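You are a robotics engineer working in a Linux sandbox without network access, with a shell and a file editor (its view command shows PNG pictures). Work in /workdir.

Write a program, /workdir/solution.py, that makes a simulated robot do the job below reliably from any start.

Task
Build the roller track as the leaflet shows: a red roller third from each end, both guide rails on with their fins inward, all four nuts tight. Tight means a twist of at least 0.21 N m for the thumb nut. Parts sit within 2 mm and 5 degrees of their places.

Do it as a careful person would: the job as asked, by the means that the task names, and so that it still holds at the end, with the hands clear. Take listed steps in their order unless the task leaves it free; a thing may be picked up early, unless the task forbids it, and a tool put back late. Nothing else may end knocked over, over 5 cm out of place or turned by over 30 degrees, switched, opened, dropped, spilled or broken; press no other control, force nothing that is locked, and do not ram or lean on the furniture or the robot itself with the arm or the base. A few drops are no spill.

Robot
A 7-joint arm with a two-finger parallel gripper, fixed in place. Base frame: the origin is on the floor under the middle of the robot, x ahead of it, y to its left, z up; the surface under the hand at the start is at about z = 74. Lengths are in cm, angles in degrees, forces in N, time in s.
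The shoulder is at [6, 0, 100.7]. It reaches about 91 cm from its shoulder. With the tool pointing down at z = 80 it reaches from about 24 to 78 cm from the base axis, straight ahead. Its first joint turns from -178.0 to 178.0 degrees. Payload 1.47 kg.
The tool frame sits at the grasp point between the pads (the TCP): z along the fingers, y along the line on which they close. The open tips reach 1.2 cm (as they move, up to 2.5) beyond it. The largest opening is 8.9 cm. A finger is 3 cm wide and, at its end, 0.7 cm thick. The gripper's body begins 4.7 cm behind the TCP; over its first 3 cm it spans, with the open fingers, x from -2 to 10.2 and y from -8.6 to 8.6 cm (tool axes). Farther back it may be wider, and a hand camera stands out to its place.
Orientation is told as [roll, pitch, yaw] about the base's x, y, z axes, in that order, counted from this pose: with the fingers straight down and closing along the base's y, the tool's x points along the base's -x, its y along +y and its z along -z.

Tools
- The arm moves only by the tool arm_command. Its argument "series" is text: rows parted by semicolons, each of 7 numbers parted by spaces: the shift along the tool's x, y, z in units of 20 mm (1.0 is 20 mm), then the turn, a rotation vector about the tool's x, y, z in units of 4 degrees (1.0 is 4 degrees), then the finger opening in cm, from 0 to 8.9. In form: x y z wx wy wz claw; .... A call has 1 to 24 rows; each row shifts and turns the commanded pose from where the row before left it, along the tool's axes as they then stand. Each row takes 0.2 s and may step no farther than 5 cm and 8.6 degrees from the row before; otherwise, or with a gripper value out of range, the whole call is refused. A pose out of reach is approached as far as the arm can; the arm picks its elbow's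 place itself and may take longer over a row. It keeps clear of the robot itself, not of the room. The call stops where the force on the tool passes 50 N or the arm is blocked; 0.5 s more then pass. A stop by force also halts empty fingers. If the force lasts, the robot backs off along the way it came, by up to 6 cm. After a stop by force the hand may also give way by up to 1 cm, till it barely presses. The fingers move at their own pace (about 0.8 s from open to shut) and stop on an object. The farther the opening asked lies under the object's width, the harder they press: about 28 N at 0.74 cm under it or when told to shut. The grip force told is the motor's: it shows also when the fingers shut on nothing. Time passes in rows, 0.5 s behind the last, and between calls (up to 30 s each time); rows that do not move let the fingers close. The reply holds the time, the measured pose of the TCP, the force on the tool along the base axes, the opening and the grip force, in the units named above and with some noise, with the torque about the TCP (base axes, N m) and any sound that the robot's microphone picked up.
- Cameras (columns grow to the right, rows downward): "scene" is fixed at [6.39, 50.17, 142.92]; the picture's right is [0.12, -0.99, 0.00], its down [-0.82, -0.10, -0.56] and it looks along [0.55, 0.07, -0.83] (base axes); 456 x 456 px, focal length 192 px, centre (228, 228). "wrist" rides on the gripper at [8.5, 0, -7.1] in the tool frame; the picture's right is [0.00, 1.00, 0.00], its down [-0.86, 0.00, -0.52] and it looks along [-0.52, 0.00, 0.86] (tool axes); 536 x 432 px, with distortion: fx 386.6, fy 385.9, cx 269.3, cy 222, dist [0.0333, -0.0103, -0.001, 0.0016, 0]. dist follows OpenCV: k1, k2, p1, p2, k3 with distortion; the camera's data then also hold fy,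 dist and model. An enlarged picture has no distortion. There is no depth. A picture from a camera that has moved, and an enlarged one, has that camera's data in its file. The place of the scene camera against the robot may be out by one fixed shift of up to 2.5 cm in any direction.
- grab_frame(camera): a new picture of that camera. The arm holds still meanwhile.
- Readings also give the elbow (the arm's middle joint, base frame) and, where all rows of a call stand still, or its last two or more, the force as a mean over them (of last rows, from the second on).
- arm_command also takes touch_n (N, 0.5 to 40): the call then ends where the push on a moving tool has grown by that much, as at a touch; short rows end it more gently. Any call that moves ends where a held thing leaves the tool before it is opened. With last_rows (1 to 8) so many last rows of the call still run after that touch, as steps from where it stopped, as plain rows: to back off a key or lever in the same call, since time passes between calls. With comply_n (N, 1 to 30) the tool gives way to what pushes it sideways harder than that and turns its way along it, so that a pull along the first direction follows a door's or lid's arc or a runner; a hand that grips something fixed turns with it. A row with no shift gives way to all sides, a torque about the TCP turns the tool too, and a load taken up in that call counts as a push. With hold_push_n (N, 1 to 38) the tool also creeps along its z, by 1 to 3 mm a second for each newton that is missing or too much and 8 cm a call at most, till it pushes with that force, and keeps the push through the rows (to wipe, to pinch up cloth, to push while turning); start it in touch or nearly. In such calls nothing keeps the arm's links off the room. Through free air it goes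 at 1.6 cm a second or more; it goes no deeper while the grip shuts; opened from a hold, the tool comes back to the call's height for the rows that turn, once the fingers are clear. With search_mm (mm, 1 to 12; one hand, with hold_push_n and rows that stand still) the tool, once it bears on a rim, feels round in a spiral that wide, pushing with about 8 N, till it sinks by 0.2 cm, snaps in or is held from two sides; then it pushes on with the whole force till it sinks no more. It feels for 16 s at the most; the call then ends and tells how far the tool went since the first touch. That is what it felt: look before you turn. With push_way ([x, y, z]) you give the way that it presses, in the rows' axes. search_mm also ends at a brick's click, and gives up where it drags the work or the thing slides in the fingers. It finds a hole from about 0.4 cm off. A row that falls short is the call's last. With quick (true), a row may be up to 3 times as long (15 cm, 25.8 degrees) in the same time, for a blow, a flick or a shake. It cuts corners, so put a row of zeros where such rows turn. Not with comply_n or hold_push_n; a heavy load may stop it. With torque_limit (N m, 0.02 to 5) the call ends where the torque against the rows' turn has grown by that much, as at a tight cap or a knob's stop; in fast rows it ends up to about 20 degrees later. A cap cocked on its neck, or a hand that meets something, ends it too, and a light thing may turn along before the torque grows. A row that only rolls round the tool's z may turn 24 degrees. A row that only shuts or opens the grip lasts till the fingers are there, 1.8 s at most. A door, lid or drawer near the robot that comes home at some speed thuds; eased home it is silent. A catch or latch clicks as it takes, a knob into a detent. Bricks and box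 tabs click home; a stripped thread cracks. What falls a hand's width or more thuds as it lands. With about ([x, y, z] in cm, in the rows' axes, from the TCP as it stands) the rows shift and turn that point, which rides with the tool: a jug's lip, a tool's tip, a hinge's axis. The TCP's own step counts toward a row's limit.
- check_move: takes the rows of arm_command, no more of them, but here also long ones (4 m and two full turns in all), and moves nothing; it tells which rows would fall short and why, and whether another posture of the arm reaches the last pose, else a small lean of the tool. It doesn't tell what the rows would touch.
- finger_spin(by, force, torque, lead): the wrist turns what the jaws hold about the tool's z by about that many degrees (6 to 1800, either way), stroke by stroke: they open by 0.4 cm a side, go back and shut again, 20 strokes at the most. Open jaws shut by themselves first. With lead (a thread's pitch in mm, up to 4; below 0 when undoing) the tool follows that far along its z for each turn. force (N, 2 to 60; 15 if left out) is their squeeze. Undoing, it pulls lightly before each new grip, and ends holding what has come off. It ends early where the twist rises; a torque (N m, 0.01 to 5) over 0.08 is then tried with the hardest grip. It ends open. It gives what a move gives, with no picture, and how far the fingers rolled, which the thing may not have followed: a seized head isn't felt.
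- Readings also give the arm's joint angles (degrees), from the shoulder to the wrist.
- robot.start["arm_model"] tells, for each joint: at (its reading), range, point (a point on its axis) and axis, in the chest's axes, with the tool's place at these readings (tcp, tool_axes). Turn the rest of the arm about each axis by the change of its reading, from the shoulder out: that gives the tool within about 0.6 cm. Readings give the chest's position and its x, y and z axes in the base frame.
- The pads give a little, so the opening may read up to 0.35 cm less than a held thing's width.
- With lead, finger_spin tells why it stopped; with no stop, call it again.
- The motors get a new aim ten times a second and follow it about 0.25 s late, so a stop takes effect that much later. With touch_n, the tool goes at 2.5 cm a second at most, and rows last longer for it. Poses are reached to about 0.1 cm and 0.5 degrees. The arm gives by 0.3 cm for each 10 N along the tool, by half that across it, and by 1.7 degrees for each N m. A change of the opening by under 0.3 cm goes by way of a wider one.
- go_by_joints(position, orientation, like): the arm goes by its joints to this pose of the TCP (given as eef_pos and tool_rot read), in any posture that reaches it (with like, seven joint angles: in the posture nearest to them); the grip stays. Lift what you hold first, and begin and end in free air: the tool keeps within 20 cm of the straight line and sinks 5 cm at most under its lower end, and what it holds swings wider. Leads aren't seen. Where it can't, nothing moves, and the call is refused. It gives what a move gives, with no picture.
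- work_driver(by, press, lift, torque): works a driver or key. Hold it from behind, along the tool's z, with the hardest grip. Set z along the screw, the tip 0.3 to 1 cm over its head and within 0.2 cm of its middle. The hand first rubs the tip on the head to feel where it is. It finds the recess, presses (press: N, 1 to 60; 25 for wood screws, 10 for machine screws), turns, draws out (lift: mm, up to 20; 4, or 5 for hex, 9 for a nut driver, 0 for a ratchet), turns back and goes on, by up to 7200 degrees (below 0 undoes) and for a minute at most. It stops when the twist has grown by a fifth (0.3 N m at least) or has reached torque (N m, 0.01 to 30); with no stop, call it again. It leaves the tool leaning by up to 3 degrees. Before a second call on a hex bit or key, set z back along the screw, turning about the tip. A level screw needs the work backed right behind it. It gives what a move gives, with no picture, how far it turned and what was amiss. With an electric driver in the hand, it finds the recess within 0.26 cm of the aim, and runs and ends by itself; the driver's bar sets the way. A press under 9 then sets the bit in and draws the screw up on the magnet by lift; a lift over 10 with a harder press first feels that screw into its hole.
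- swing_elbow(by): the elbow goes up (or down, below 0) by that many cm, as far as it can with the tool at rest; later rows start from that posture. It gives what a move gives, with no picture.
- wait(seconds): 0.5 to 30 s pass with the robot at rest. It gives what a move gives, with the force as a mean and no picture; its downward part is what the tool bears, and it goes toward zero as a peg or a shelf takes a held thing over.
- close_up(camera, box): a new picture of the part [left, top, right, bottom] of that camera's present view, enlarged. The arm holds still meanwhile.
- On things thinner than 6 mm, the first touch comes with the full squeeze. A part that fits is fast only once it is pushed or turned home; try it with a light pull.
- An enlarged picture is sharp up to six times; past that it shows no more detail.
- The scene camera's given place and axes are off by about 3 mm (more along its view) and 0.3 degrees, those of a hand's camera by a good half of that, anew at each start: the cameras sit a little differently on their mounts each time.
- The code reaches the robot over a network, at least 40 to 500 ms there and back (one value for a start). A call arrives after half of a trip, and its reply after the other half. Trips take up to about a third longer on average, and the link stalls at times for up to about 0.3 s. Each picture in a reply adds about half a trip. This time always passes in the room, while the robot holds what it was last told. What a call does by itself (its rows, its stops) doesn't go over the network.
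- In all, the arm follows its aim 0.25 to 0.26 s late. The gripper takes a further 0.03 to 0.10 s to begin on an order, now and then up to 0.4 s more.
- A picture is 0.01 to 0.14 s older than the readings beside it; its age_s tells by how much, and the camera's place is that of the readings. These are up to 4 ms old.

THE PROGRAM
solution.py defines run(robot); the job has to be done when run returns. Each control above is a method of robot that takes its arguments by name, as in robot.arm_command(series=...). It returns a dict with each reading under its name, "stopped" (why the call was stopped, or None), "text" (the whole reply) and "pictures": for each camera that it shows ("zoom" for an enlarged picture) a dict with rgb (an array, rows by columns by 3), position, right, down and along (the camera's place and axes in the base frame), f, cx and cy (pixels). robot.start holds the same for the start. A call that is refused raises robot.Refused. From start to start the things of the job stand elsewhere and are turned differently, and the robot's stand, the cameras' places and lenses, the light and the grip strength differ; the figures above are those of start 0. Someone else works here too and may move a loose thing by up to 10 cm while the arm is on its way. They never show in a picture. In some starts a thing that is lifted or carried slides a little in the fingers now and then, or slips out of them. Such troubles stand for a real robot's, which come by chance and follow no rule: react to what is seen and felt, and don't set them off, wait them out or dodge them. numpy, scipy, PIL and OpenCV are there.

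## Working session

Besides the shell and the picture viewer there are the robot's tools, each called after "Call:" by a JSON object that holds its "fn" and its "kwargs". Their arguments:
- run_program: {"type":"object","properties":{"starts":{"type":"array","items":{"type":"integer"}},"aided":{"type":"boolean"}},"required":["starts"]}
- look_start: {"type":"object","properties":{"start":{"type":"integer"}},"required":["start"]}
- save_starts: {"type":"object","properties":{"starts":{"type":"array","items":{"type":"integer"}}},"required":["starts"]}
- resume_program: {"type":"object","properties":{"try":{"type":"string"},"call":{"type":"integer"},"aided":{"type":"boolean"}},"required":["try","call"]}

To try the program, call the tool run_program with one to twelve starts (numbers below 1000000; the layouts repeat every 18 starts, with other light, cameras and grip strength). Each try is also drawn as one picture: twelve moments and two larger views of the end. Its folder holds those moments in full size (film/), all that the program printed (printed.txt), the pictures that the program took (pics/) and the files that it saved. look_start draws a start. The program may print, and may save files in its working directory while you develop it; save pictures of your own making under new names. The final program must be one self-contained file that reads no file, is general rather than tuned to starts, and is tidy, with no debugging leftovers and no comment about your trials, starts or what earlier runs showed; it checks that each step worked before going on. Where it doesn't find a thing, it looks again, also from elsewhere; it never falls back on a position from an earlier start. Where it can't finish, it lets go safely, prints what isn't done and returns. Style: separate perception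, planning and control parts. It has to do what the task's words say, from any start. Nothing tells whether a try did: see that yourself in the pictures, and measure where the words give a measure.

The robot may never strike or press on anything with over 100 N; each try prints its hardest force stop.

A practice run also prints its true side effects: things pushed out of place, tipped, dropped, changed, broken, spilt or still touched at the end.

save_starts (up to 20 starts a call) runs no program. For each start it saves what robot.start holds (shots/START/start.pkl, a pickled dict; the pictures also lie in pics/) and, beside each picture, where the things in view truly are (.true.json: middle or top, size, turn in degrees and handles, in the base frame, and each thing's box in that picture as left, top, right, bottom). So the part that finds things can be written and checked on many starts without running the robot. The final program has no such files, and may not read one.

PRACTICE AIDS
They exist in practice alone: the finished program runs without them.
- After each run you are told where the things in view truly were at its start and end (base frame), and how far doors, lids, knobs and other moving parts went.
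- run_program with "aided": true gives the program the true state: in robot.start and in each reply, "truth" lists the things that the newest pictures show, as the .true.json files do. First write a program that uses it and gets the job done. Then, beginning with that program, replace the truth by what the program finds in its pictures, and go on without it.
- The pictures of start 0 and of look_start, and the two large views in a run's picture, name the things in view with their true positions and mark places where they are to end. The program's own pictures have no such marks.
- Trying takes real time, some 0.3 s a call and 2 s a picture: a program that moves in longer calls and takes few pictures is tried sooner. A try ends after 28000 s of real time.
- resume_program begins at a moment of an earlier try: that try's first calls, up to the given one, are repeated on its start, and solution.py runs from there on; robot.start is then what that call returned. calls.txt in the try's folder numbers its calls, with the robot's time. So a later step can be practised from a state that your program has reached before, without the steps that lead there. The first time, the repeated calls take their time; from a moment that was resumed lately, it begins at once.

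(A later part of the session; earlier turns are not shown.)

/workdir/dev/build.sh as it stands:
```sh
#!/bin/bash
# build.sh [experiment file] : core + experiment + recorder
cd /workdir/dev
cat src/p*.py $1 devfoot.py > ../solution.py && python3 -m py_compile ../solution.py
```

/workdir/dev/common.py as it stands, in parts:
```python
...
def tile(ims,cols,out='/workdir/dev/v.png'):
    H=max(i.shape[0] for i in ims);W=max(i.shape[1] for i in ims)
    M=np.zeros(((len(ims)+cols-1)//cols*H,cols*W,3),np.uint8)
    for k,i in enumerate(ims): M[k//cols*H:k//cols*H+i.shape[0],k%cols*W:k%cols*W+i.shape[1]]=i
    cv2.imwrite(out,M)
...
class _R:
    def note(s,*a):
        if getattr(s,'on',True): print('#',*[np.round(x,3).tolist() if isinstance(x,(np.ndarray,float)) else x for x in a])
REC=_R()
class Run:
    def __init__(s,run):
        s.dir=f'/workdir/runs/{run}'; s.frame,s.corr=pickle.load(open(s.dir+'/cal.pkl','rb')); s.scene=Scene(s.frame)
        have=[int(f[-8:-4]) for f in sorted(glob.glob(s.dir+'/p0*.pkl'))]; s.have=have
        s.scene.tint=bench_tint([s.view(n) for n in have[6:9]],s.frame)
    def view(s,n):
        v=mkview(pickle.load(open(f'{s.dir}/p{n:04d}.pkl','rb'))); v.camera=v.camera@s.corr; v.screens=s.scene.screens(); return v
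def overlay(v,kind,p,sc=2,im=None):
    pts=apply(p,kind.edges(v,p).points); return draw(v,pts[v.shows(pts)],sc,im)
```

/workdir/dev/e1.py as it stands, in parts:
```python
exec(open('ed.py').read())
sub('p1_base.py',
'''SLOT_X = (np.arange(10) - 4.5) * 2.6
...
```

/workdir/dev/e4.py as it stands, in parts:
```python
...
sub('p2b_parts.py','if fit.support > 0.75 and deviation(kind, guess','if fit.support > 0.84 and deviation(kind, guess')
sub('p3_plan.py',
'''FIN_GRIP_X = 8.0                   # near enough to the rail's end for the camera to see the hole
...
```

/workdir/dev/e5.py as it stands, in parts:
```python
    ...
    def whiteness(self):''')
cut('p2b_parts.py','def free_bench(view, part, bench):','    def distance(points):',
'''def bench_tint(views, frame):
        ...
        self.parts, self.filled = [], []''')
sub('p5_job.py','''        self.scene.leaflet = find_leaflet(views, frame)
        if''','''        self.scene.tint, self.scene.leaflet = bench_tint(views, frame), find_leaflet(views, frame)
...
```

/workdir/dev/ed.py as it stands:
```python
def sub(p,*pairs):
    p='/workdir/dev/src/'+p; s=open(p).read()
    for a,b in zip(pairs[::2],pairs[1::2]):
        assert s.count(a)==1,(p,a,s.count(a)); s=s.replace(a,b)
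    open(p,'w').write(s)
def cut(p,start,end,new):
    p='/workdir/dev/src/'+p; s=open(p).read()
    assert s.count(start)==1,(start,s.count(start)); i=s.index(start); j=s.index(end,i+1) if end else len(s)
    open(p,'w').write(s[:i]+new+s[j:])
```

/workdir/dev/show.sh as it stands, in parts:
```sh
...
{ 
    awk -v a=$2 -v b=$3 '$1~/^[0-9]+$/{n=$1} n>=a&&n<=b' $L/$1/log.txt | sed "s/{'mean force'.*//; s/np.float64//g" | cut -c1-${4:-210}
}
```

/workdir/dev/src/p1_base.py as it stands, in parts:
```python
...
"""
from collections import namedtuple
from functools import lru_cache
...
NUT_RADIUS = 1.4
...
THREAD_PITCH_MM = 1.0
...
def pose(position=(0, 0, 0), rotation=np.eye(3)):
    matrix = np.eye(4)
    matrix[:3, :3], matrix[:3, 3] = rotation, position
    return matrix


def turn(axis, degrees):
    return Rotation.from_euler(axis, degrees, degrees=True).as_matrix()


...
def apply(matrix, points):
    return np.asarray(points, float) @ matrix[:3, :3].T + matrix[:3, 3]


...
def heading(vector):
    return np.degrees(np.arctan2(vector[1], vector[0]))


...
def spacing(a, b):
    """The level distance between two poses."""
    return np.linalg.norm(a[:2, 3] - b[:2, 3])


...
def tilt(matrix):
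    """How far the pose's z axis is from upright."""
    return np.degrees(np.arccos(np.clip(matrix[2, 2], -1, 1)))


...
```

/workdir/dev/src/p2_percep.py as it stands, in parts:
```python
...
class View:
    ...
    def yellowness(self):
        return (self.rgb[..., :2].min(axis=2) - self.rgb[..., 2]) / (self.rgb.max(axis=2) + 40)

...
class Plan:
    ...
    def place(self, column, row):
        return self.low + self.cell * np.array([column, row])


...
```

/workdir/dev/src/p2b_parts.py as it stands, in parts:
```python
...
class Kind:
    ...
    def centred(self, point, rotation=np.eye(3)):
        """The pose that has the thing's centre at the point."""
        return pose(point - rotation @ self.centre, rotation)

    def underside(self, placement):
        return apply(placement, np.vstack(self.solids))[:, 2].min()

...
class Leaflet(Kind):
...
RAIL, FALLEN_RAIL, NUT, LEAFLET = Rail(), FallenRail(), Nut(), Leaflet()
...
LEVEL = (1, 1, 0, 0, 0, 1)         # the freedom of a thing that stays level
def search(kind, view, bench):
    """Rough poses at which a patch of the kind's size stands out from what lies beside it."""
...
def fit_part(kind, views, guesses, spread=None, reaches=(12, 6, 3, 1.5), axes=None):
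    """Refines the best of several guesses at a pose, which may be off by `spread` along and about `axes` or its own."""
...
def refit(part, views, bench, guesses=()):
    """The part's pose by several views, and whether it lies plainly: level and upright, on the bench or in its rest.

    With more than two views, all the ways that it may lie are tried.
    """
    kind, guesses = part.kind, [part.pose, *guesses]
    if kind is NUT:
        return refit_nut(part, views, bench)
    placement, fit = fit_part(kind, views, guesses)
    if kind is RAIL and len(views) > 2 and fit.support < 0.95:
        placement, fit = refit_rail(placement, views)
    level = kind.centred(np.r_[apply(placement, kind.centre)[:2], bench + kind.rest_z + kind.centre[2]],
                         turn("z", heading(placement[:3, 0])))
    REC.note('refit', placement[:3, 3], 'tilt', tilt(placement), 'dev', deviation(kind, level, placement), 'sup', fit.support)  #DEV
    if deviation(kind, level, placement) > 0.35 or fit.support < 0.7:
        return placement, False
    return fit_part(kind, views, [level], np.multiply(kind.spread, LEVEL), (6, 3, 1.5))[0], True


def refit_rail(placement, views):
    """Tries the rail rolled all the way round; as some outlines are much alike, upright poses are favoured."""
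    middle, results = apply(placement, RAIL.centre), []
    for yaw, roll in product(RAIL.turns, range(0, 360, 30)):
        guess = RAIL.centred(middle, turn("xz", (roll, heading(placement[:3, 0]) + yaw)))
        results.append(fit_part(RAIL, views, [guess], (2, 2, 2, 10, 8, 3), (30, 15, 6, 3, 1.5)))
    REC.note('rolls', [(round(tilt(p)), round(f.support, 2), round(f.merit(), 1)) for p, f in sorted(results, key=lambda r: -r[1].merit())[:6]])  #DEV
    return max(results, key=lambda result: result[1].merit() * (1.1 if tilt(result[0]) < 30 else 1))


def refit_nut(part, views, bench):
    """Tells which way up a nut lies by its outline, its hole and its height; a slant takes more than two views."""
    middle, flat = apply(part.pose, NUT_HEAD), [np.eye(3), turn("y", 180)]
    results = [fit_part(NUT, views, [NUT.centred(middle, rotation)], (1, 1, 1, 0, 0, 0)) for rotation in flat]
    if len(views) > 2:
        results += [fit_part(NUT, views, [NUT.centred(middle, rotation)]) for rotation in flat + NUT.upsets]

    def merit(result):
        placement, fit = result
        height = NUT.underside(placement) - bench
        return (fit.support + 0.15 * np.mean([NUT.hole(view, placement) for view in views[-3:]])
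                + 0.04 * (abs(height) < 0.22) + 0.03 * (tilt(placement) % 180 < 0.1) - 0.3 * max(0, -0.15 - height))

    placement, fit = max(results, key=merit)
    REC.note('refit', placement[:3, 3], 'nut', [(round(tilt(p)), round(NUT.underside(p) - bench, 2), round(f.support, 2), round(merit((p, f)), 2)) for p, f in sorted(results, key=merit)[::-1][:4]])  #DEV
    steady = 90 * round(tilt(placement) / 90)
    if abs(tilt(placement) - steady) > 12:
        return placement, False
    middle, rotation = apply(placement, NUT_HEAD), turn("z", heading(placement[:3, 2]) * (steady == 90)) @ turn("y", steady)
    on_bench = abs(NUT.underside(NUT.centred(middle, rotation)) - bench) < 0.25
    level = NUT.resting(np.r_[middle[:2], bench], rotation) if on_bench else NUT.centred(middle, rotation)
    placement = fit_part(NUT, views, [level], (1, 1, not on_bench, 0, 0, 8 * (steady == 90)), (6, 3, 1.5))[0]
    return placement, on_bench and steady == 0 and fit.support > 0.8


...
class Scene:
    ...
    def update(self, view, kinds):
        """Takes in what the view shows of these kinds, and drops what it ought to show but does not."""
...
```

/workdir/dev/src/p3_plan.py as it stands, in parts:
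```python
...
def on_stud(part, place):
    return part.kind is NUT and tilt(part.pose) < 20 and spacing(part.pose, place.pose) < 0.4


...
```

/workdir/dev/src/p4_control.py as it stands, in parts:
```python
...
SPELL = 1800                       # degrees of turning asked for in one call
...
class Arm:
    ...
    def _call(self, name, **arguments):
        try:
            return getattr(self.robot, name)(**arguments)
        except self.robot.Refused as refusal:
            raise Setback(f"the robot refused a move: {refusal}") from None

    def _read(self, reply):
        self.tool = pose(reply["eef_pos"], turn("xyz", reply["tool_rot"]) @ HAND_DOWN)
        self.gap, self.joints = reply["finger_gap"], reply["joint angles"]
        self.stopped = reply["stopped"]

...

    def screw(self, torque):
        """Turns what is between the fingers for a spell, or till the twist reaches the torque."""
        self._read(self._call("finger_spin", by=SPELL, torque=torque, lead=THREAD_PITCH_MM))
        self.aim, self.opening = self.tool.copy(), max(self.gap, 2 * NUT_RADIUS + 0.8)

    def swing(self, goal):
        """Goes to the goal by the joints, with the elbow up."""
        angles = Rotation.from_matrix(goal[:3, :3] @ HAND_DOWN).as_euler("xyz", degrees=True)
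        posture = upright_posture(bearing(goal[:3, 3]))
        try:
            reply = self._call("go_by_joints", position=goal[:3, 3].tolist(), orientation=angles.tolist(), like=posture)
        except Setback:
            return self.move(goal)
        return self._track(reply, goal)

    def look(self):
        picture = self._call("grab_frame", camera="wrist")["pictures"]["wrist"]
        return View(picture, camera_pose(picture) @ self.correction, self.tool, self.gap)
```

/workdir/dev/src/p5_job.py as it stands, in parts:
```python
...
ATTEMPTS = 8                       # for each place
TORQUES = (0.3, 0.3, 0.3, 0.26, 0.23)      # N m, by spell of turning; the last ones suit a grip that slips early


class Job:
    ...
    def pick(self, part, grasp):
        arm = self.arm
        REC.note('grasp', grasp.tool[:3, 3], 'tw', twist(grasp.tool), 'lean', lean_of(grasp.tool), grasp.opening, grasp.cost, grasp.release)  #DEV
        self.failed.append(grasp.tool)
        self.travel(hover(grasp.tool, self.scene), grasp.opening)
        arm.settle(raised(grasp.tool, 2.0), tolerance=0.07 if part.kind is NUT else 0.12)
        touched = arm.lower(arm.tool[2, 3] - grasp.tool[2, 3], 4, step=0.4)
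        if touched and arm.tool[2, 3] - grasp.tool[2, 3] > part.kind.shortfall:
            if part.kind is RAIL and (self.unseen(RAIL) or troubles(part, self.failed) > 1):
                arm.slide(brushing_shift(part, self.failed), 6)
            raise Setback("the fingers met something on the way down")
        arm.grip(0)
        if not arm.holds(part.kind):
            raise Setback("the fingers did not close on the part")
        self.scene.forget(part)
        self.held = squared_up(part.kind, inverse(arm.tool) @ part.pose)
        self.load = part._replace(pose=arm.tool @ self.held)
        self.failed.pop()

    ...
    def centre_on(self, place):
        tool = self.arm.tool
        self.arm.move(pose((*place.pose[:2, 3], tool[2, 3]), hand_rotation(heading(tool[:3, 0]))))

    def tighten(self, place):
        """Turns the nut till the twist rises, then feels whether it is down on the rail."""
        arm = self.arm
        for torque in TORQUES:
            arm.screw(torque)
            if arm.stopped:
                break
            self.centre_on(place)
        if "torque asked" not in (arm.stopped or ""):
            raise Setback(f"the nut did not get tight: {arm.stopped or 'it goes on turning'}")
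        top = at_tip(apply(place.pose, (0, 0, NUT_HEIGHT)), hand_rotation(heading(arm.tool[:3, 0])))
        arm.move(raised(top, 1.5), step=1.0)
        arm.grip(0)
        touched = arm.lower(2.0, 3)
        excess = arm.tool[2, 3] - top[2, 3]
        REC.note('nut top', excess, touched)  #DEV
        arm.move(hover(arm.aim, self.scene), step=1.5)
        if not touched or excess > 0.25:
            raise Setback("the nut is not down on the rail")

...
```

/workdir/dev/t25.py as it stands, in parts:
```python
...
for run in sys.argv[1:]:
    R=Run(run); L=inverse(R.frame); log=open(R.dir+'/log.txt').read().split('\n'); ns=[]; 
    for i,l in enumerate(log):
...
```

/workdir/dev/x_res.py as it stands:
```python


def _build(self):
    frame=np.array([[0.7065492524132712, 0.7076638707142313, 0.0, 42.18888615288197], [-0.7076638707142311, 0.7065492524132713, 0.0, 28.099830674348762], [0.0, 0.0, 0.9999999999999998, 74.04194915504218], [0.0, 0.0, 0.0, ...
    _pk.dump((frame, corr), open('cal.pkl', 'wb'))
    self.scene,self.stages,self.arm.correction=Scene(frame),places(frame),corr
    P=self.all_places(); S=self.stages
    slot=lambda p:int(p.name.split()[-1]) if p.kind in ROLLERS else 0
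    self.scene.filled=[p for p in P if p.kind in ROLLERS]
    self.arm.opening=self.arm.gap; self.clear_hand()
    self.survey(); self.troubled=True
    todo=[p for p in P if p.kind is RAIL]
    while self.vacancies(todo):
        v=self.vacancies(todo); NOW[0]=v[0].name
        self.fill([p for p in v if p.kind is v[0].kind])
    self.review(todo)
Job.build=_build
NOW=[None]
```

View /workdir/dev/v.png

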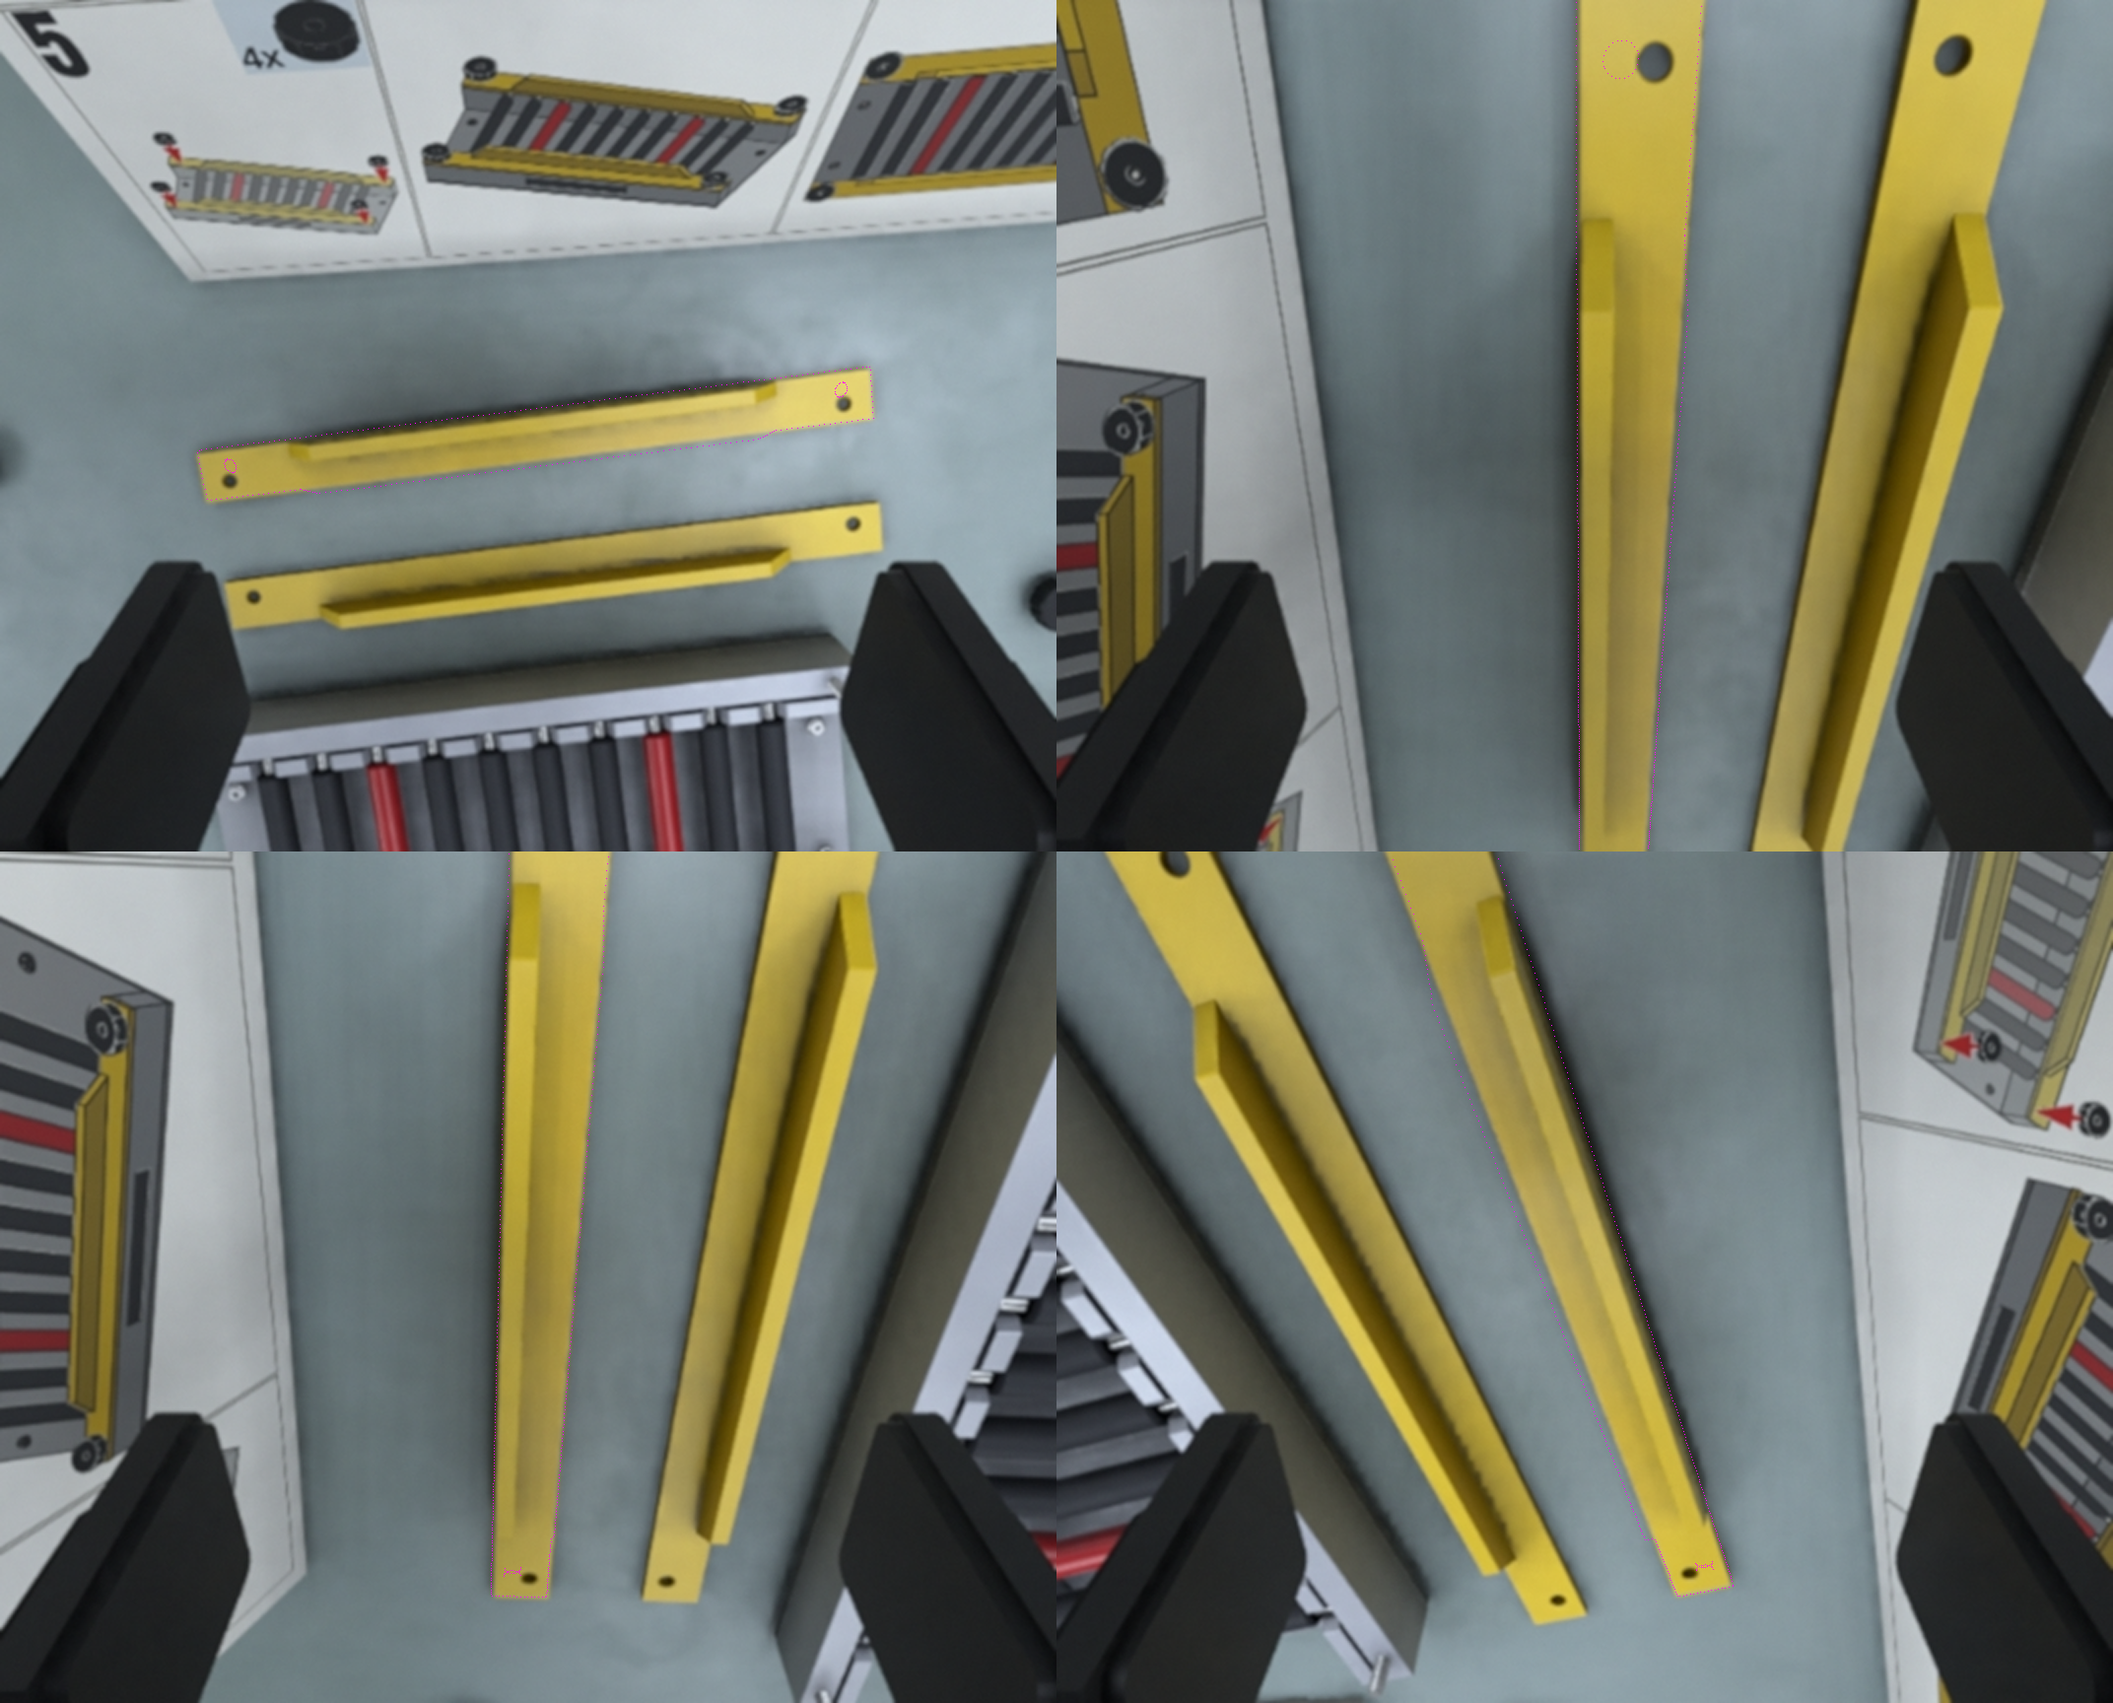

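```bash
cd /workdir/dev; cat > t26.py <<'EOF'
from common import *
R=Run('025_start103')
vs=[R.view(n) for n in (209,211,213,216)]
true=pose((57.677,40.011,74.0),turn('z',-45))
p,f=fit_part(RAIL,vs,[true]); print(p[:3,3],tilt(p),f.support,f.merit())
p2,f2=fit_part(RAIL,vs,[true],np.multiply(RAIL.spread,LEVEL)); print(p2[:3,3],tilt(p2),f2.support,f2.merit())
for v in vs:
    q,g=fit_part(RAIL,[v],[true],np.multiply(RAIL.spread,LEVEL)); print(q[:3,3],heading(q[:3,0]),g.support)
ims=[overlay(v,RAIL,p2,4) for v in vs]
tile([ims[0][700:1100,350:1850],ims[1][0:800,950:1450],ims[3][0:800,600:1200]],3)
EOF
python3 t26.py
```

```text
[57.66404481 40.0077253  74.18571002] 2.9029610349368853 0.9031657355679702 34.450771301820915
[57.68727577 39.97660719 74.0000091 ] 0.0 0.792997542997543 28.49278905673119
[57.69802287 39.97699757 74.00000129] -44.80019751023384 0.9316770186335404
[57.65100443 40.01096271 74.00000315] -44.73992696890469 0.9711340206185567
[57.59123355 40.05542337 74.00000113] -44.81041442278394 0.625615763546798
[57.75436336 39.92664577 74.00000181] -44.755470518972494 0.8642857142857143
```

View /workdir/dev/v.png

```text
read_image /workdir/dev/v.png failed: ret.returncode=1, ret.stderr=b'convert: the picture is 4500x800 pixels; each side may be at most 4096\n'
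```

```bash
cd /workdir/dev; cat > /tmp/e.py <<'EOF'
exec(open('ed.py').read())
sub('p2b_parts.py', "placement, fit = refit_rail(placement, views)", "placement, fit = refit_rail((placement, fit), views, bench)")
cut('p2b_parts.py', "def refit_rail(", "def refit_nut(", '''def refit_rail(first, views, bench):
    """Tries the rail rolled all the way round from a first fit; as some outlines are much alike, upright is favoured."""
    middle, yaw, results = apply(first[0], RAIL.centre), heading(first[0][:3, 0]), [first]
    for swing, roll in product(RAIL.turns, range(0, 360, 30)):
        guess = RAIL.centred(middle, turn("xz", (roll, yaw + swing)))
        results.append(fit_part(RAIL, views, [guess], (2, 2, 2, 10, 8, 3), (30, 15, 6, 3, 1.5)))
    REC.note('rolls', [(round(tilt(p)), round(RAIL.underside(p) - bench, 1), round(f.support, 2), round(f.merit(), 1)) for p, f in sorted(results, key=lambda r: -r[1].merit())[:6]])  #DEV

    def merit(result):
        placement, fit = result
        return RAIL.underside(placement) > bench - 0.6, fit.merit() * (1.1 if tilt(placement) < 30 else 1)

    return max(results, key=merit)


''')
EOF
python3 /tmp/e.py
cat > t27.py <<'EOF'
from common import *
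import re,os
for d in sorted(glob.glob('/workdir/runs/0*_start*')):
    run=os.path.basename(d)
    if run<'017' or not os.path.exists(d+'/cal.pkl') or not os.path.exists(d+'/log.txt'): continue
    L=open(d+'/log.txt').read().split('\n'); R=None
    for i,l in enumerate(L):
        if l.startswith('# rolls'):
            j=max(k for k in range(i) if L[k].startswith('# hint'))
            j0=max(k for k in range(j) if 'grab_frame' in L[k])
            ns=[int(x.split()[0]) for x in L[j0:i] if 'grab_frame' in x]
            pre=[x for x in L[j:i] if x.startswith('# refit')]
            post=L[i+1]
            try:
                R=R or Run(run)
            except Exception as e: print(run,'skip',e); break
            vs=[R.view(n) for n in ns]
            print('==',run,ns,'\n  was',post[:120])
            sc=R.scene; sc.parts=[]; REC.on=False; sc.update(vs[0],[RAIL]); 
            pos=np.array(eval(re.search(r'\[.*?\]',pre[0]).group(0)))
            if not sc.parts: print('none'); continue
            part=min(sc.parts,key=lambda p:np.linalg.norm(p.pose[:2,3]-pos[:2]))
            nh=len([x for x in L[j:L.index(pre[0],j)] if 'grab_frame' in x])
            p,_=refit(part,vs[:1+nh],sc.bench); REC.on=True
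            refit(part,vs,sc.bench,[p]); sys.stdout.flush()
EOF
timeout 570 python3 t27.py 2>&1 | sed 's/np.float64//g' | cut -c1-220
```

```text
== 021_start20 [304, 306, 308, 311] 
  was # refit [48.79, -5.012, 78.262] tilt 7.914 dev 4.497 sup 0.869
# rolls [(164, (2.1), (0.89), (34.7)), (164, (2.1), (0.89), (34.4)), (179, (2.3), (0.88), (34.4)), (170, (2.4), (0.88), (34.0)), (170, (2.4), (0.86), (33.4)), (170, (2.4), (0.86), (33.3))]
# refit [48.79, -5.012, 78.262] tilt 7.914 dev 4.497 sup 0.869
== 021_start39 [312, 314, 317, 320] 
  was # refit [48.647, 25.881, 77.636] tilt 4.076 dev 3.641 sup 0.861
# rolls [(4, (3.5), (0.86), (32.0)), (4, (3.5), (0.86), (31.9)), (4, (3.5), (0.86), (31.9)), (176, (1.8), (0.82), (30.7)), (4, (3.5), (0.84), (30.5)), (176, (1.8), (0.8), (29.5))]
# refit [48.647, 25.882, 77.638] tilt 4.054 dev 3.643 sup 0.863
== 021_start49 [219, 221, 223, 226] 
  was # refit [57.56, 39.979, 74.175] tilt 2.697 dev 0.155 sup 0.947
# rolls [(178, (-1.5), (0.94), (37.9)), (178, (-1.5), (0.94), (37.9)), (178, (-1.5), (0.94), (37.8)), (178, (-1.5), (0.94), (37.6)), (3, (0.0), (0.95), (37.1)), (3, (0.0), (0.94), (37.0))]
# refit [57.56, 39.979, 74.175] tilt 2.697 dev 0.155 sup 0.947
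== 021_start51 [246, 248, 250, 253] 
  was # refit [70.292, -7.281, 74.223] tilt 2.567 dev 0.273 sup 0.958
# rolls [(177, (-1.5), (0.93), (38.0)), (177, (-1.5), (0.93), (37.9)), (177, (-1.5), (0.93), (37.9)), (3, (0.1), (0.96), (37.5)), (166, (-1.7), (0.94), (37.4)), (3, (0.1), (0.95), (37.2))]
# refit [70.292, -7.281, 74.223] tilt 2.567 dev 0.273 sup 0.958
== 021_start51 [268, 270, 272, 275] 
  was # refit [68.544, -7.157, 75.534] tilt 89.275 dev 1.636 sup 0.917
# rolls [(89, (0.0), (0.92), (35.9)), (89, (-0.0), (0.92), (35.6)), (89, (0.0), (0.91), (35.4)), (92, (0.0), (0.87), (33.7)), (150, (-0.9), (0.73), (25.3)), (85, (0.0), (0.72), (23.9))]
# refit [68.544, -7.141, 75.538] tilt 89.321 dev 1.637 sup 0.922
== 021_start51 [316, 318, 320, 323] 
  was # refit [65.947, -8.047, 74.277] tilt 1.446 dev 0.385 sup 0.944
# rolls [(1, (0.1), (0.95), (37.2)), (1, (0.1), (0.94), (36.9)), (1, (0.1), (0.94), (36.9)), (155, (-1.0), (0.82), (30.7)), (155, (-1.0), (0.82), (30.7)), (155, (-1.0), (0.82), (30.7))]
# refit [65.947, -8.057, 74.286] tilt 1.427 dev 0.416 sup 0.949
== 024_start49 [8, 10, 13, 16] 
  was # refit [53.767, 36.076, 74.165] tilt 1.216 dev 0.144 sup 0.793
# rolls [(86, (0.3), (0.78), (25.9)), (1, (0.1), (0.79), (22.8)), (50, (0.3), (0.56), (16.1)), (50, (0.3), (0.56), (16.1)), (50, (0.3), (0.56), (16.0)), (141, (1.5), (0.53), (15.5))]
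# refit [52.905, 36.244, 76.248] tilt 86.496 dev 2.606 sup 0.784
== 024_start49 [39, 41, 44] 
  was # refit [53.429, 36.191, 73.923] tilt 78.448 dev 2.352 sup 0.631
# rolls [(78, (-2.0), (0.63), (15.0)), (144, (-0.5), (0.57), (14.8)), (104, (1.4), (0.53), (12.7)), (138, (1.7), (0.48), (12.1)), (42, (0.4), (0.49), (12.0)), (138, (1.7), (0.47), (12.0))]
# refit [55.124, 36.428, 75.35] tilt 144.12 dev 3.34 sup 0.572
== 024_start49 [92, 94, 96, 99] 
  was # refit [57.076, 40.154, 75.049] tilt 134.529 dev 2.735 sup 0.962
# rolls [(135, (-0.1), (0.96), (39.7)), (135, (-0.1), (0.96), (39.7)), (135, (-0.1), (0.96), (39.7)), (135, (-0.1), (0.96), (39.7)), (42, (-1.3), (0.78), (27.9)), (135, (-1.3), (0.86), (27.8))]
# refit [57.076, 40.154, 75.049] tilt 134.529 dev 2.735 sup 0.962
== 024_start49 [114, 116, 119, 122] 
  was # refit [41.513, 27.825, 78.173] tilt 1.591 dev 4.188 sup 0.924
# rolls [(178, (2.3), (0.91), (37.4)), (170, (2.4), (0.89), (36.1)), (170, (2.4), (0.89), (36.1)), (2, (4.1), (0.92), (36.0)), (177, (2.3), (0.9), (35.6)), (177, (2.3), (0.9), (35.6))]
# refit [41.513, 27.825, 78.173] tilt 1.591 dev 4.188 sup 0.924
== 025_start102 [251, 253, 256] 
  was # refit [53.778, 38.999, 74.212] tilt 2.877 dev 0.271 sup 0.948
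# rolls [(3, (0.0), (0.95), (31.1)), (3, (-0.0), (0.94), (30.7)), (3, (-0.0), (0.94), (30.7)), (3, (-0.0), (0.94), (30.6)), (94, (-0.1), (0.79), (23.6)), (168, (-1.6), (0.74), (21.7))]
# refit [53.778, 38.999, 74.212] tilt 2.877 dev 0.271 sup 0.948
== 025_start103 [209, 211, 213, 216] 
  was # refit [58.122, 40.347, 74.209] tilt 21.317 dev 0.82 sup 0.912
# rolls [(170, (-1.3), (0.91), (37.4)), (178, (-1.4), (0.93), (37.2)), (178, (-1.4), (0.93), (37.1)), (166, (-1.7), (0.93), (37.0)), (170, (-2.0), (0.92), (36.3)), (169, (-1.4), (0.9), (35.6))]
# refit [58.122, 40.347, 74.209] tilt 21.317 dev 0.82 sup 0.912
== 025_start103 [244, 246, 248, 251] 
  was # refit [57.667, 40.028, 74.231] tilt 2.747 dev 0.353 sup 0.949
# rolls [(3, (0.0), (0.95), (37.2)), (3, (0.0), (0.95), (37.2)), (13, (-0.1), (0.94), (37.1)), (3, (0.0), (0.95), (37.1)), (3, (0.3), (0.94), (37.0)), (177, (-1.4), (0.93), (37.0))]
# refit [57.667, 40.028, 74.231] tilt 2.747 dev 0.353 sup 0.949
== 025_start107 [230, 232, 235] 
  was # refit [50.954, 47.457, 74.128] tilt 1.958 dev 0.178 sup 0.944
# rolls [(2, (0.0), (0.94), (31.0)), (2, (0.0), (0.94), (31.0)), (2, (0.0), (0.94), (31.0)), (2, (0.0), (0.94), (31.0)), (158, (-1.3), (0.83), (22.9)), (158, (-1.3), (0.85), (22.5))]
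# refit [50.954, 47.457, 74.128] tilt 1.957 dev 0.178 sup 0.944
```

```bash
cd /workdir/dev; cat > t26.py <<'EOF'
from common import *
R=Run('025_start103')
vs=[R.view(n) for n in (209,211,213,216)]
true=pose((57.677,40.011,74.0),turn('z',-45))
p,f=fit_part(RAIL,vs,[true]); print(p[:3,3],tilt(p),f.support,f.merit())
q,g=fit_part(RAIL,vs,[true],reaches=(6,3,1.5)); print(q[:3,3],tilt(q),g.support,g.merit())
q,g=fit_part(RAIL,vs,[p],reaches=(6,3,1.5)); print(q[:3,3],tilt(q),g.support,g.merit())
v=vs[2]
im=overlay(v,RAIL,p,4)
y=cv2.resize(np.uint8(np.clip(v.yellowness()*400+60,0,255)),None,fx=4,fy=4,interpolation=cv2.INTER_CUBIC); y=overlay(v,RAIL,p,4,cv2.cvtColor(y,cv2.COLOR_GRAY2BGR))
tile([im[0:800,950:1350],y[0:800,950:1350],im[800:1600,950:1350],y[800:1600,950:1350]],4)
EOF
python3 t26.py
```

```text
[57.66404481 40.0077253  74.18571002] 2.9029610349368853 0.9031657355679702 34.450771301820915
[57.65714824 39.99924981 74.14313779] 3.2155033575007534 0.9005593536357986 34.28045156515479
[57.66214669 40.00735782 74.17727122] 2.950467561992655 0.9050279329608939 34.55737498223418
```

View /workdir/dev/v.png

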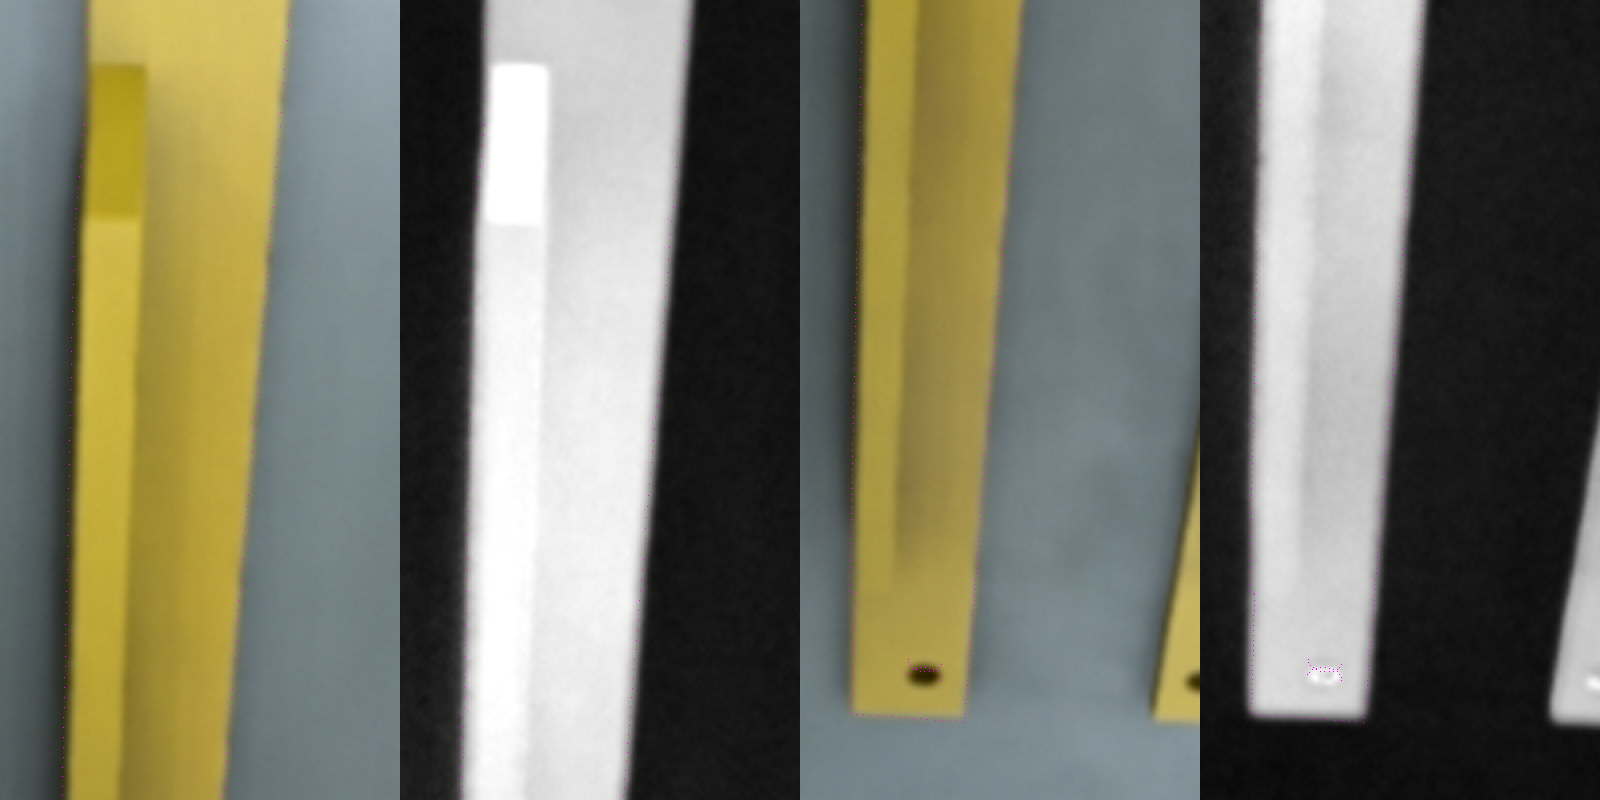

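```bash
cd /workdir/dev; cat > /tmp/e.py <<'EOF'
exec(open('ed.py').read())
sub('p2b_parts.py', "fit.merit() * (1.1 if tilt(placement) < 30 else 1)", "fit.merit() * max(1, 1.2 - tilt(placement) / 150)")
cut('p4_control.py', "    def screw(self", "    def swing(self", '''    def screw(self, torque):
        """Turns what is between the fingers for a spell; tells the twist at which that ended early, or else 0."""
        self._read(self._call("finger_spin", by=SPELL, torque=torque, lead=THREAD_PITCH_MM))
        self.aim, self.opening = self.tool.copy(), max(self.gap, 2 * NUT_RADIUS + 0.8)
        slipped = re.search(r"(\\d+\\.\\d+) N m", self.stopped or "")
        return float(slipped[1]) if slipped else torque * ("torque asked" in (self.stopped or ""))

''')
sub('p1_base.py', 'from collections import namedtuple', 'import re\nfrom collections import namedtuple')
sub('p5_job.py', '''TORQUES = (0.3, 0.3, 0.3, 0.26, 0.23)      # N m, by spell of turning; the last ones suit a grip that slips early
''', '''TIGHT = 0.21                       # N m
TORQUES = (0.3, 0.3, 0.3, 0.3, 0.26, 0.23)     # asked for, spell by spell; the last ones suit a weak grip
''',
'''            arm.screw(torque)
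            if arm.stopped:
                break
            self.centre_on(place)
        if "torque asked" not in (arm.stopped or ""):
''', '''            borne = arm.screw(torque)
            if borne >= TIGHT + 0.02 or (arm.stopped and not borne):
                break
            self.centre_on(place)
        if borne < TIGHT:
''')
sub('p3_plan.py', '''    return part.kind is NUT and tilt(part.pose) < 20 and spacing(part.pose, place.pose) < 0.4
''', '''    """Whether a nut lies level on the place's stud; with the stud in its hole, it looks alike either way up."""
    return part.kind is NUT and abs(part.pose[2, 2]) > 0.94 and spacing(part.pose, place.pose) < 0.4
''')
EOF
python3 /tmp/e.py; python3 -c "print(0.21+0.02, 0.23>=0.21+0.02)"; ./build.sh; cat mkres.py; grep -n "finger_spin\|grab_frame" ../runs/025_start101/calls.txt | sed -n 95,125p | cut -c1-150
```

```text
0.22999999999999998 True
# mkres.py RUN 'filled names predicate (python expr on i=stage index, n=name)' 'todo expr' [extra file]
import pickle,sys,numpy as np
run,filled,todo=sys.argv[1:4]
frame,corr=pickle.load(open(f'/workdir/runs/{run}/cal.pkl','rb'))
s=f'''

def _build(self):
    frame=np.array({frame.tolist()}); corr=np.array({corr.tolist()})
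    _pk.dump((frame, corr), open('cal.pkl', 'wb'))
    self.scene,self.stages,self.arm.correction=Scene(frame),places(frame),corr
    P=self.all_places(); S=self.stages
    slot=lambda p:int(p.name.split()[-1]) if p.kind in ROLLERS else 0
    self.scene.filled=[p for p in P if {filled}]
    self.arm.opening=self.arm.gap; self.clear_hand()
    self.survey(); self.troubled=True
    todo=[p for p in P if {todo}]
    while self.vacancies(todo):
        v=self.vacancies(todo); NOW[0]=v[0].name
        self.fill([p for p in v if p.kind is v[0].kind])
    self.review(todo)
Job.build=_build
NOW=[None]
'''
if len(sys.argv)>4: s+=open(sys.argv[4]).read()
open('/workdir/dev/x_res.py','w').write(s)
351:351 1057.1 s grab_frame
353:353 1059.8 s grab_frame
356:356 1066.9 s grab_frame
367:367 1090.3 s grab_frame
371:371 1098.5 s grab_frame
373:373 1103.7 s grab_frame
375:375 1106.4 s grab_frame
378:378 1113.5 s grab_frame
388:388 1135.6 s grab_frame
392:392 1144.0 s grab_frame
394:394 1149.1 s grab_frame
396:396 1151.9 s grab_frame
399:399 1159.0 s grab_frame
409:409 1180.6 s grab_frame
413:413 1189.0 s grab_frame
415:415 1194.2 s grab_frame
417:417 1197.0 s grab_frame
420:420 1204.2 s grab_frame
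430:430 1226.2 s grab_frame
434:434 1234.6 s grab_frame
436:436 1239.7 s grab_frame
438:438 1242.4 s grab_frame
441:441 1249.5 s grab_frame
```

```bash
cd /workdir/dev; cat > /tmp/e.py <<'EOF'
exec(open('ed.py').read())
sub('p5_job.py', '''        arm = self.arm
        for torque in TORQUES:
            borne = arm.screw(torque)
            if borne >= TIGHT + 0.02 or (arm.stopped and not borne):
''', '''        arm, borne = self.arm, 0
        for torque in TORQUES:
            reached = arm.screw(torque)
            borne = max(borne, reached)
            if borne >= TIGHT + 0.02 or (arm.stopped and not reached):
''')
EOF
python3 /tmp/e.py; python3 mkres.py 025_start101 'p.kind is not NUT or p.name=="near left nut"' 'p.kind is NUT'; ./build.sh x_res.py; grep -n "^30[5-9] " ../runs/025_start101/calls.txt
```

```text
305:305 960.3 s arm_command
306:306 961.5 s arm_command
307:307 961.8 s grab_frame
308:308 964.7 s arm_command
309:309 965.0 s grab_frame
```

Call:
{"fn": "resume_program", "kwargs": {"try": "025_start101", "call": 307}}

```text
start 101: the program ran to its end; ended at 1516 s after 114 calls; force stops 0; side effects: none; picture: runs/026_start101/film.png
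truly, at the start (base frame, cm): roller middle [25.1, 57.1, 75.6], turned -47.0 degrees; roller middle [27.3, 54.7, 75.6], turned -47.0 degrees; brake roller middle [34.0, 47.4, 75.6], turned -47.0 degrees; roller middle [29.5, 52.2, 75.6], turned -47.0 degrees; roller middle [31.8, 49.8, 75.6], turned -47.0 degrees; roller middle [65.2, 18.7, 75.6], turned -63.0 degrees; roller middle [66.6, 15.9, 75.6], turned -63.0 degrees; brake roller middle [63.6, 21.6, 75.6], turned -63.0 degrees; roller middle [68.2, 12.9, 75.6], turned -63.0 degrees; roller middle [69.7, 9.9, 75.6], turned -63.0 degrees; guide rail middle [62.4, 40.0, 75.1], turned -43.0 degrees; guide rail middle [56.8, 53.5, 75.1], turned 137.0 degrees; thumb nut middle [36.7, 59.4, 74.7], turned 54.0 degrees; thumb nut middle [35.9, 73.3, 74.7], turned -58.0 degrees; thumb nut middle [47.5, 16.9, 74.7], turned -43.0 degrees; thumb nut middle [79.0, 25.5, 74.7], turned -83.0 degrees
truly, at the end (base frame, cm): roller middle [41.1, 43.5, 76.8], turned -45.0 degrees; roller middle [42.9, 41.6, 76.8], turned -45.0 degrees; brake roller middle [44.8, 39.8, 76.8], turned -45.0 degrees; roller middle [48.4, 36.1, 76.8], turned -45.0 degrees; roller middle [46.6, 38.0, 76.8], turned -45.0 degrees; roller middle [50.2, 34.3, 76.8], turned -45.0 degrees; roller middle [52.1, 32.5, 76.8], turned -45.0 degrees; brake roller middle [53.9, 30.6, 76.8], turned -45.0 degrees; roller middle [55.8, 28.8, 76.8], turned -45.0 degrees; roller middle [57.6, 27.0, 76.8], turned -45.0 degrees; guide rail middle [54.4, 40.2, 78.7], turned -45.0 degrees; guide rail middle [44.4, 30.3, 78.7], turned 135.0 degrees; thumb nut middle [33.9, 40.3, 78.8], turned 26.0 degrees; thumb nut middle [44.3, 50.6, 78.8], turned -77.0 degrees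; thumb nut middle [54.4, 19.8, 78.8], turned -68.0 degrees; thumb nut middle [64.8, 30.1, 78.8], turned -104.0 degrees
The roller track is built.
```

```bash
cd /workdir/runs/026_start101; grep -E "^#| finger " log.txt | grep -v "held\|free\|miss" | sed 's/np.float64//g' | sed -E 's/ F \[.*J \[[^]]*\]//' | cut -c1-250
```

```text
# leaflet [77.494, 47.475, 74.073] [('nut', [36.0, 73.4, 74.1], 1.0), ('nut', [79.1, 25.5, 74.1], 1.0), ('nut', [54.5, 20.1, 77.7], 1.0)]
# ===== near right nut 0
# hint [54.465, 20.092, 77.673] 1.0 [([54.4, 19.8, 77.7], 1.0)]
# refit [54.486, 19.835, 80.004] nut [(180, (4.53), (0.96), (1.01)), (0, (4.07), (0.93), (0.96))]
# refit [54.505, 19.843, 80.007] nut [(180, (4.53), (0.93), (1.05)), (0, (4.09), (0.91), (1.02)), (177, (4.47), (0.93), (1.02)), (1, (4.07), (0.91), (0.99))]
20 finger 1 {'by': 1800, 'torque': 0.3, 'lead': 1.0} t 1021.6 [54.55, 19.84, 81.42] [0.2, -0.1, -173.8] the twist at the wrist rose to the torque asked for {'mean force': [-0.05, 0.01, 0.15], 'fingers rolled': 2.0, 'strokes': 2}
# nut top -0.103 True
# check near right nut 1 sup 0.89 off [0.139, 0.008, 0.246] True
# ===== far left nut 0
# hint [36.026, 73.363, 74.073] 1.0 [([36.0, 73.3, 74.1], 1.0)]
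# refit [36.008, 73.297, 74.121] nut [(0, (0.05), (0.98), (1.2)), (180, (0.56), (0.94), (1.1))]
# grasp [36.009, 73.302, 77.133] tw 0.0 lean 25.0 3.9 8.225 25
# hint [45.176, 56.48, 73.986] 1.0 [([45.2, 56.4, 74.1], 1.0)]
# refit [45.258, 56.443, 74.03] nut [(0, (-0.04), (0.98), (1.15)), (180, (0.4), (0.96), (1.07))]
# grasp [45.27, 56.446, 76.823] tw -0.0 lean 0.0 3.9 0.0 None
# height 0.83 [-0.075, -0.018, 0.83]
# height 0.58 [-0.028, 0.047, 0.58]
59 finger 1 {'by': 1800, 'torque': 0.3, 'lead': 1.0} t 1169.5 [44.32, 50.66, 81.14] [-0.4, -1.2, 53.4]  {'mean force': [-0.25, -0.22, 0.04], 'fingers rolled': 1080.0, 'strokes': 7}
61 finger 1 {'by': 1800, 'torque': 0.3, 'lead': 1.0} t 1231.3 [44.23, 50.59, 80.97] [0.1, -0.7, 62.9]  {'mean force': [0.02, -0.03, 0.03], 'fingers rolled': 890.0, 'strokes': 6}
63 finger 1 {'by': 1800, 'torque': 0.3, 'lead': 1.0} t 1265.7 [44.24, 50.61, 80.96] [0.2, -0.9, -93.3] the twist at the wrist rose to the torque asked for {'mean force': [0.0, 0.01, 0.15], 'fingers rolled': 208.0, 'strokes': 4}
# nut top -0.073 True
# check far left nut 1 sup 0.888 off [0.059, 0.048, 0.071] True
# ===== far right nut 0
# hint [79.104, 25.538, 74.073] 1.0 [([79.1, 25.5, 74.1], 1.0)]
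# refit [79.168, 25.494, 74.166] nut [(0, (0.09), (0.97), (1.19)), (180, (0.51), (0.93), (1.1))]
# grasp [79.295, 25.536, 77.095] tw -0.0 lean 20.0 3.9 5.5 20
# hint [56.77, 46.86, 73.958] 1.0 [([56.8, 47.0, 74.1], 1.0)]
# refit [56.798, 46.965, 74.102] nut [(0, (0.03), (0.96), (1.1)), (180, (0.42), (0.95), (1.05))]
# grasp [56.789, 46.958, 76.823] tw 0.0 lean 0.0 3.9 0.0 None
# height 0.64 [-0.017, 0.005, 0.64]
# height 0.64 [-0.017, 0.005, 0.64]
100 finger 1 {'by': 1800, 'torque': 0.3, 'lead': 1.0} t 1403.9 [64.72, 30.1, 81.21] [0.3, -0.4, 37.0]  {'mean force': [0.19, 0.07, 0.05], 'fingers rolled': 1070.0, 'strokes': 7}
102 finger 1 {'by': 1800, 'torque': 0.3, 'lead': 1.0} t 1464.7 [64.78, 30.13, 80.98] [-0.3, 0.3, 36.2]  {'mean force': [-0.39, -0.24, 0.31], 'fingers rolled': 900.0, 'strokes': 6}
104 finger 1 {'by': 1800, 'torque': 0.3, 'lead': 1.0} t 1499.3 [64.79, 30.15, 80.89] [-0.3, -0.1, -120.0] the twist at the wrist rose to the torque asked for {'mean force': [-0.07, -0.05, -0.13], 'fingers rolled': 208.0, 'strokes': 4}
# nut top -0.093 True
# check far right nut 1 sup 0.889 off [0.05, 0.095, 0.17] True
# check near left nut 1 sup 0.9 off [0.033, 0.042, 0.04] True
# check near right nut 1 sup 0.85 off [0.034, 0.003, 0.02] False
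# check near right nut 2 sup 1.0 off [0.056, 0.026, 0.026] True
# check far left nut 1 sup 1.0 off [0.03, 0.034, 0.064] True
# check far right nut 1 sup 1.0 off [0.015, 0.018, 0.057] True
```

```bash
cd /workdir/dev; ./build.sh
```

```text
(no output)
```

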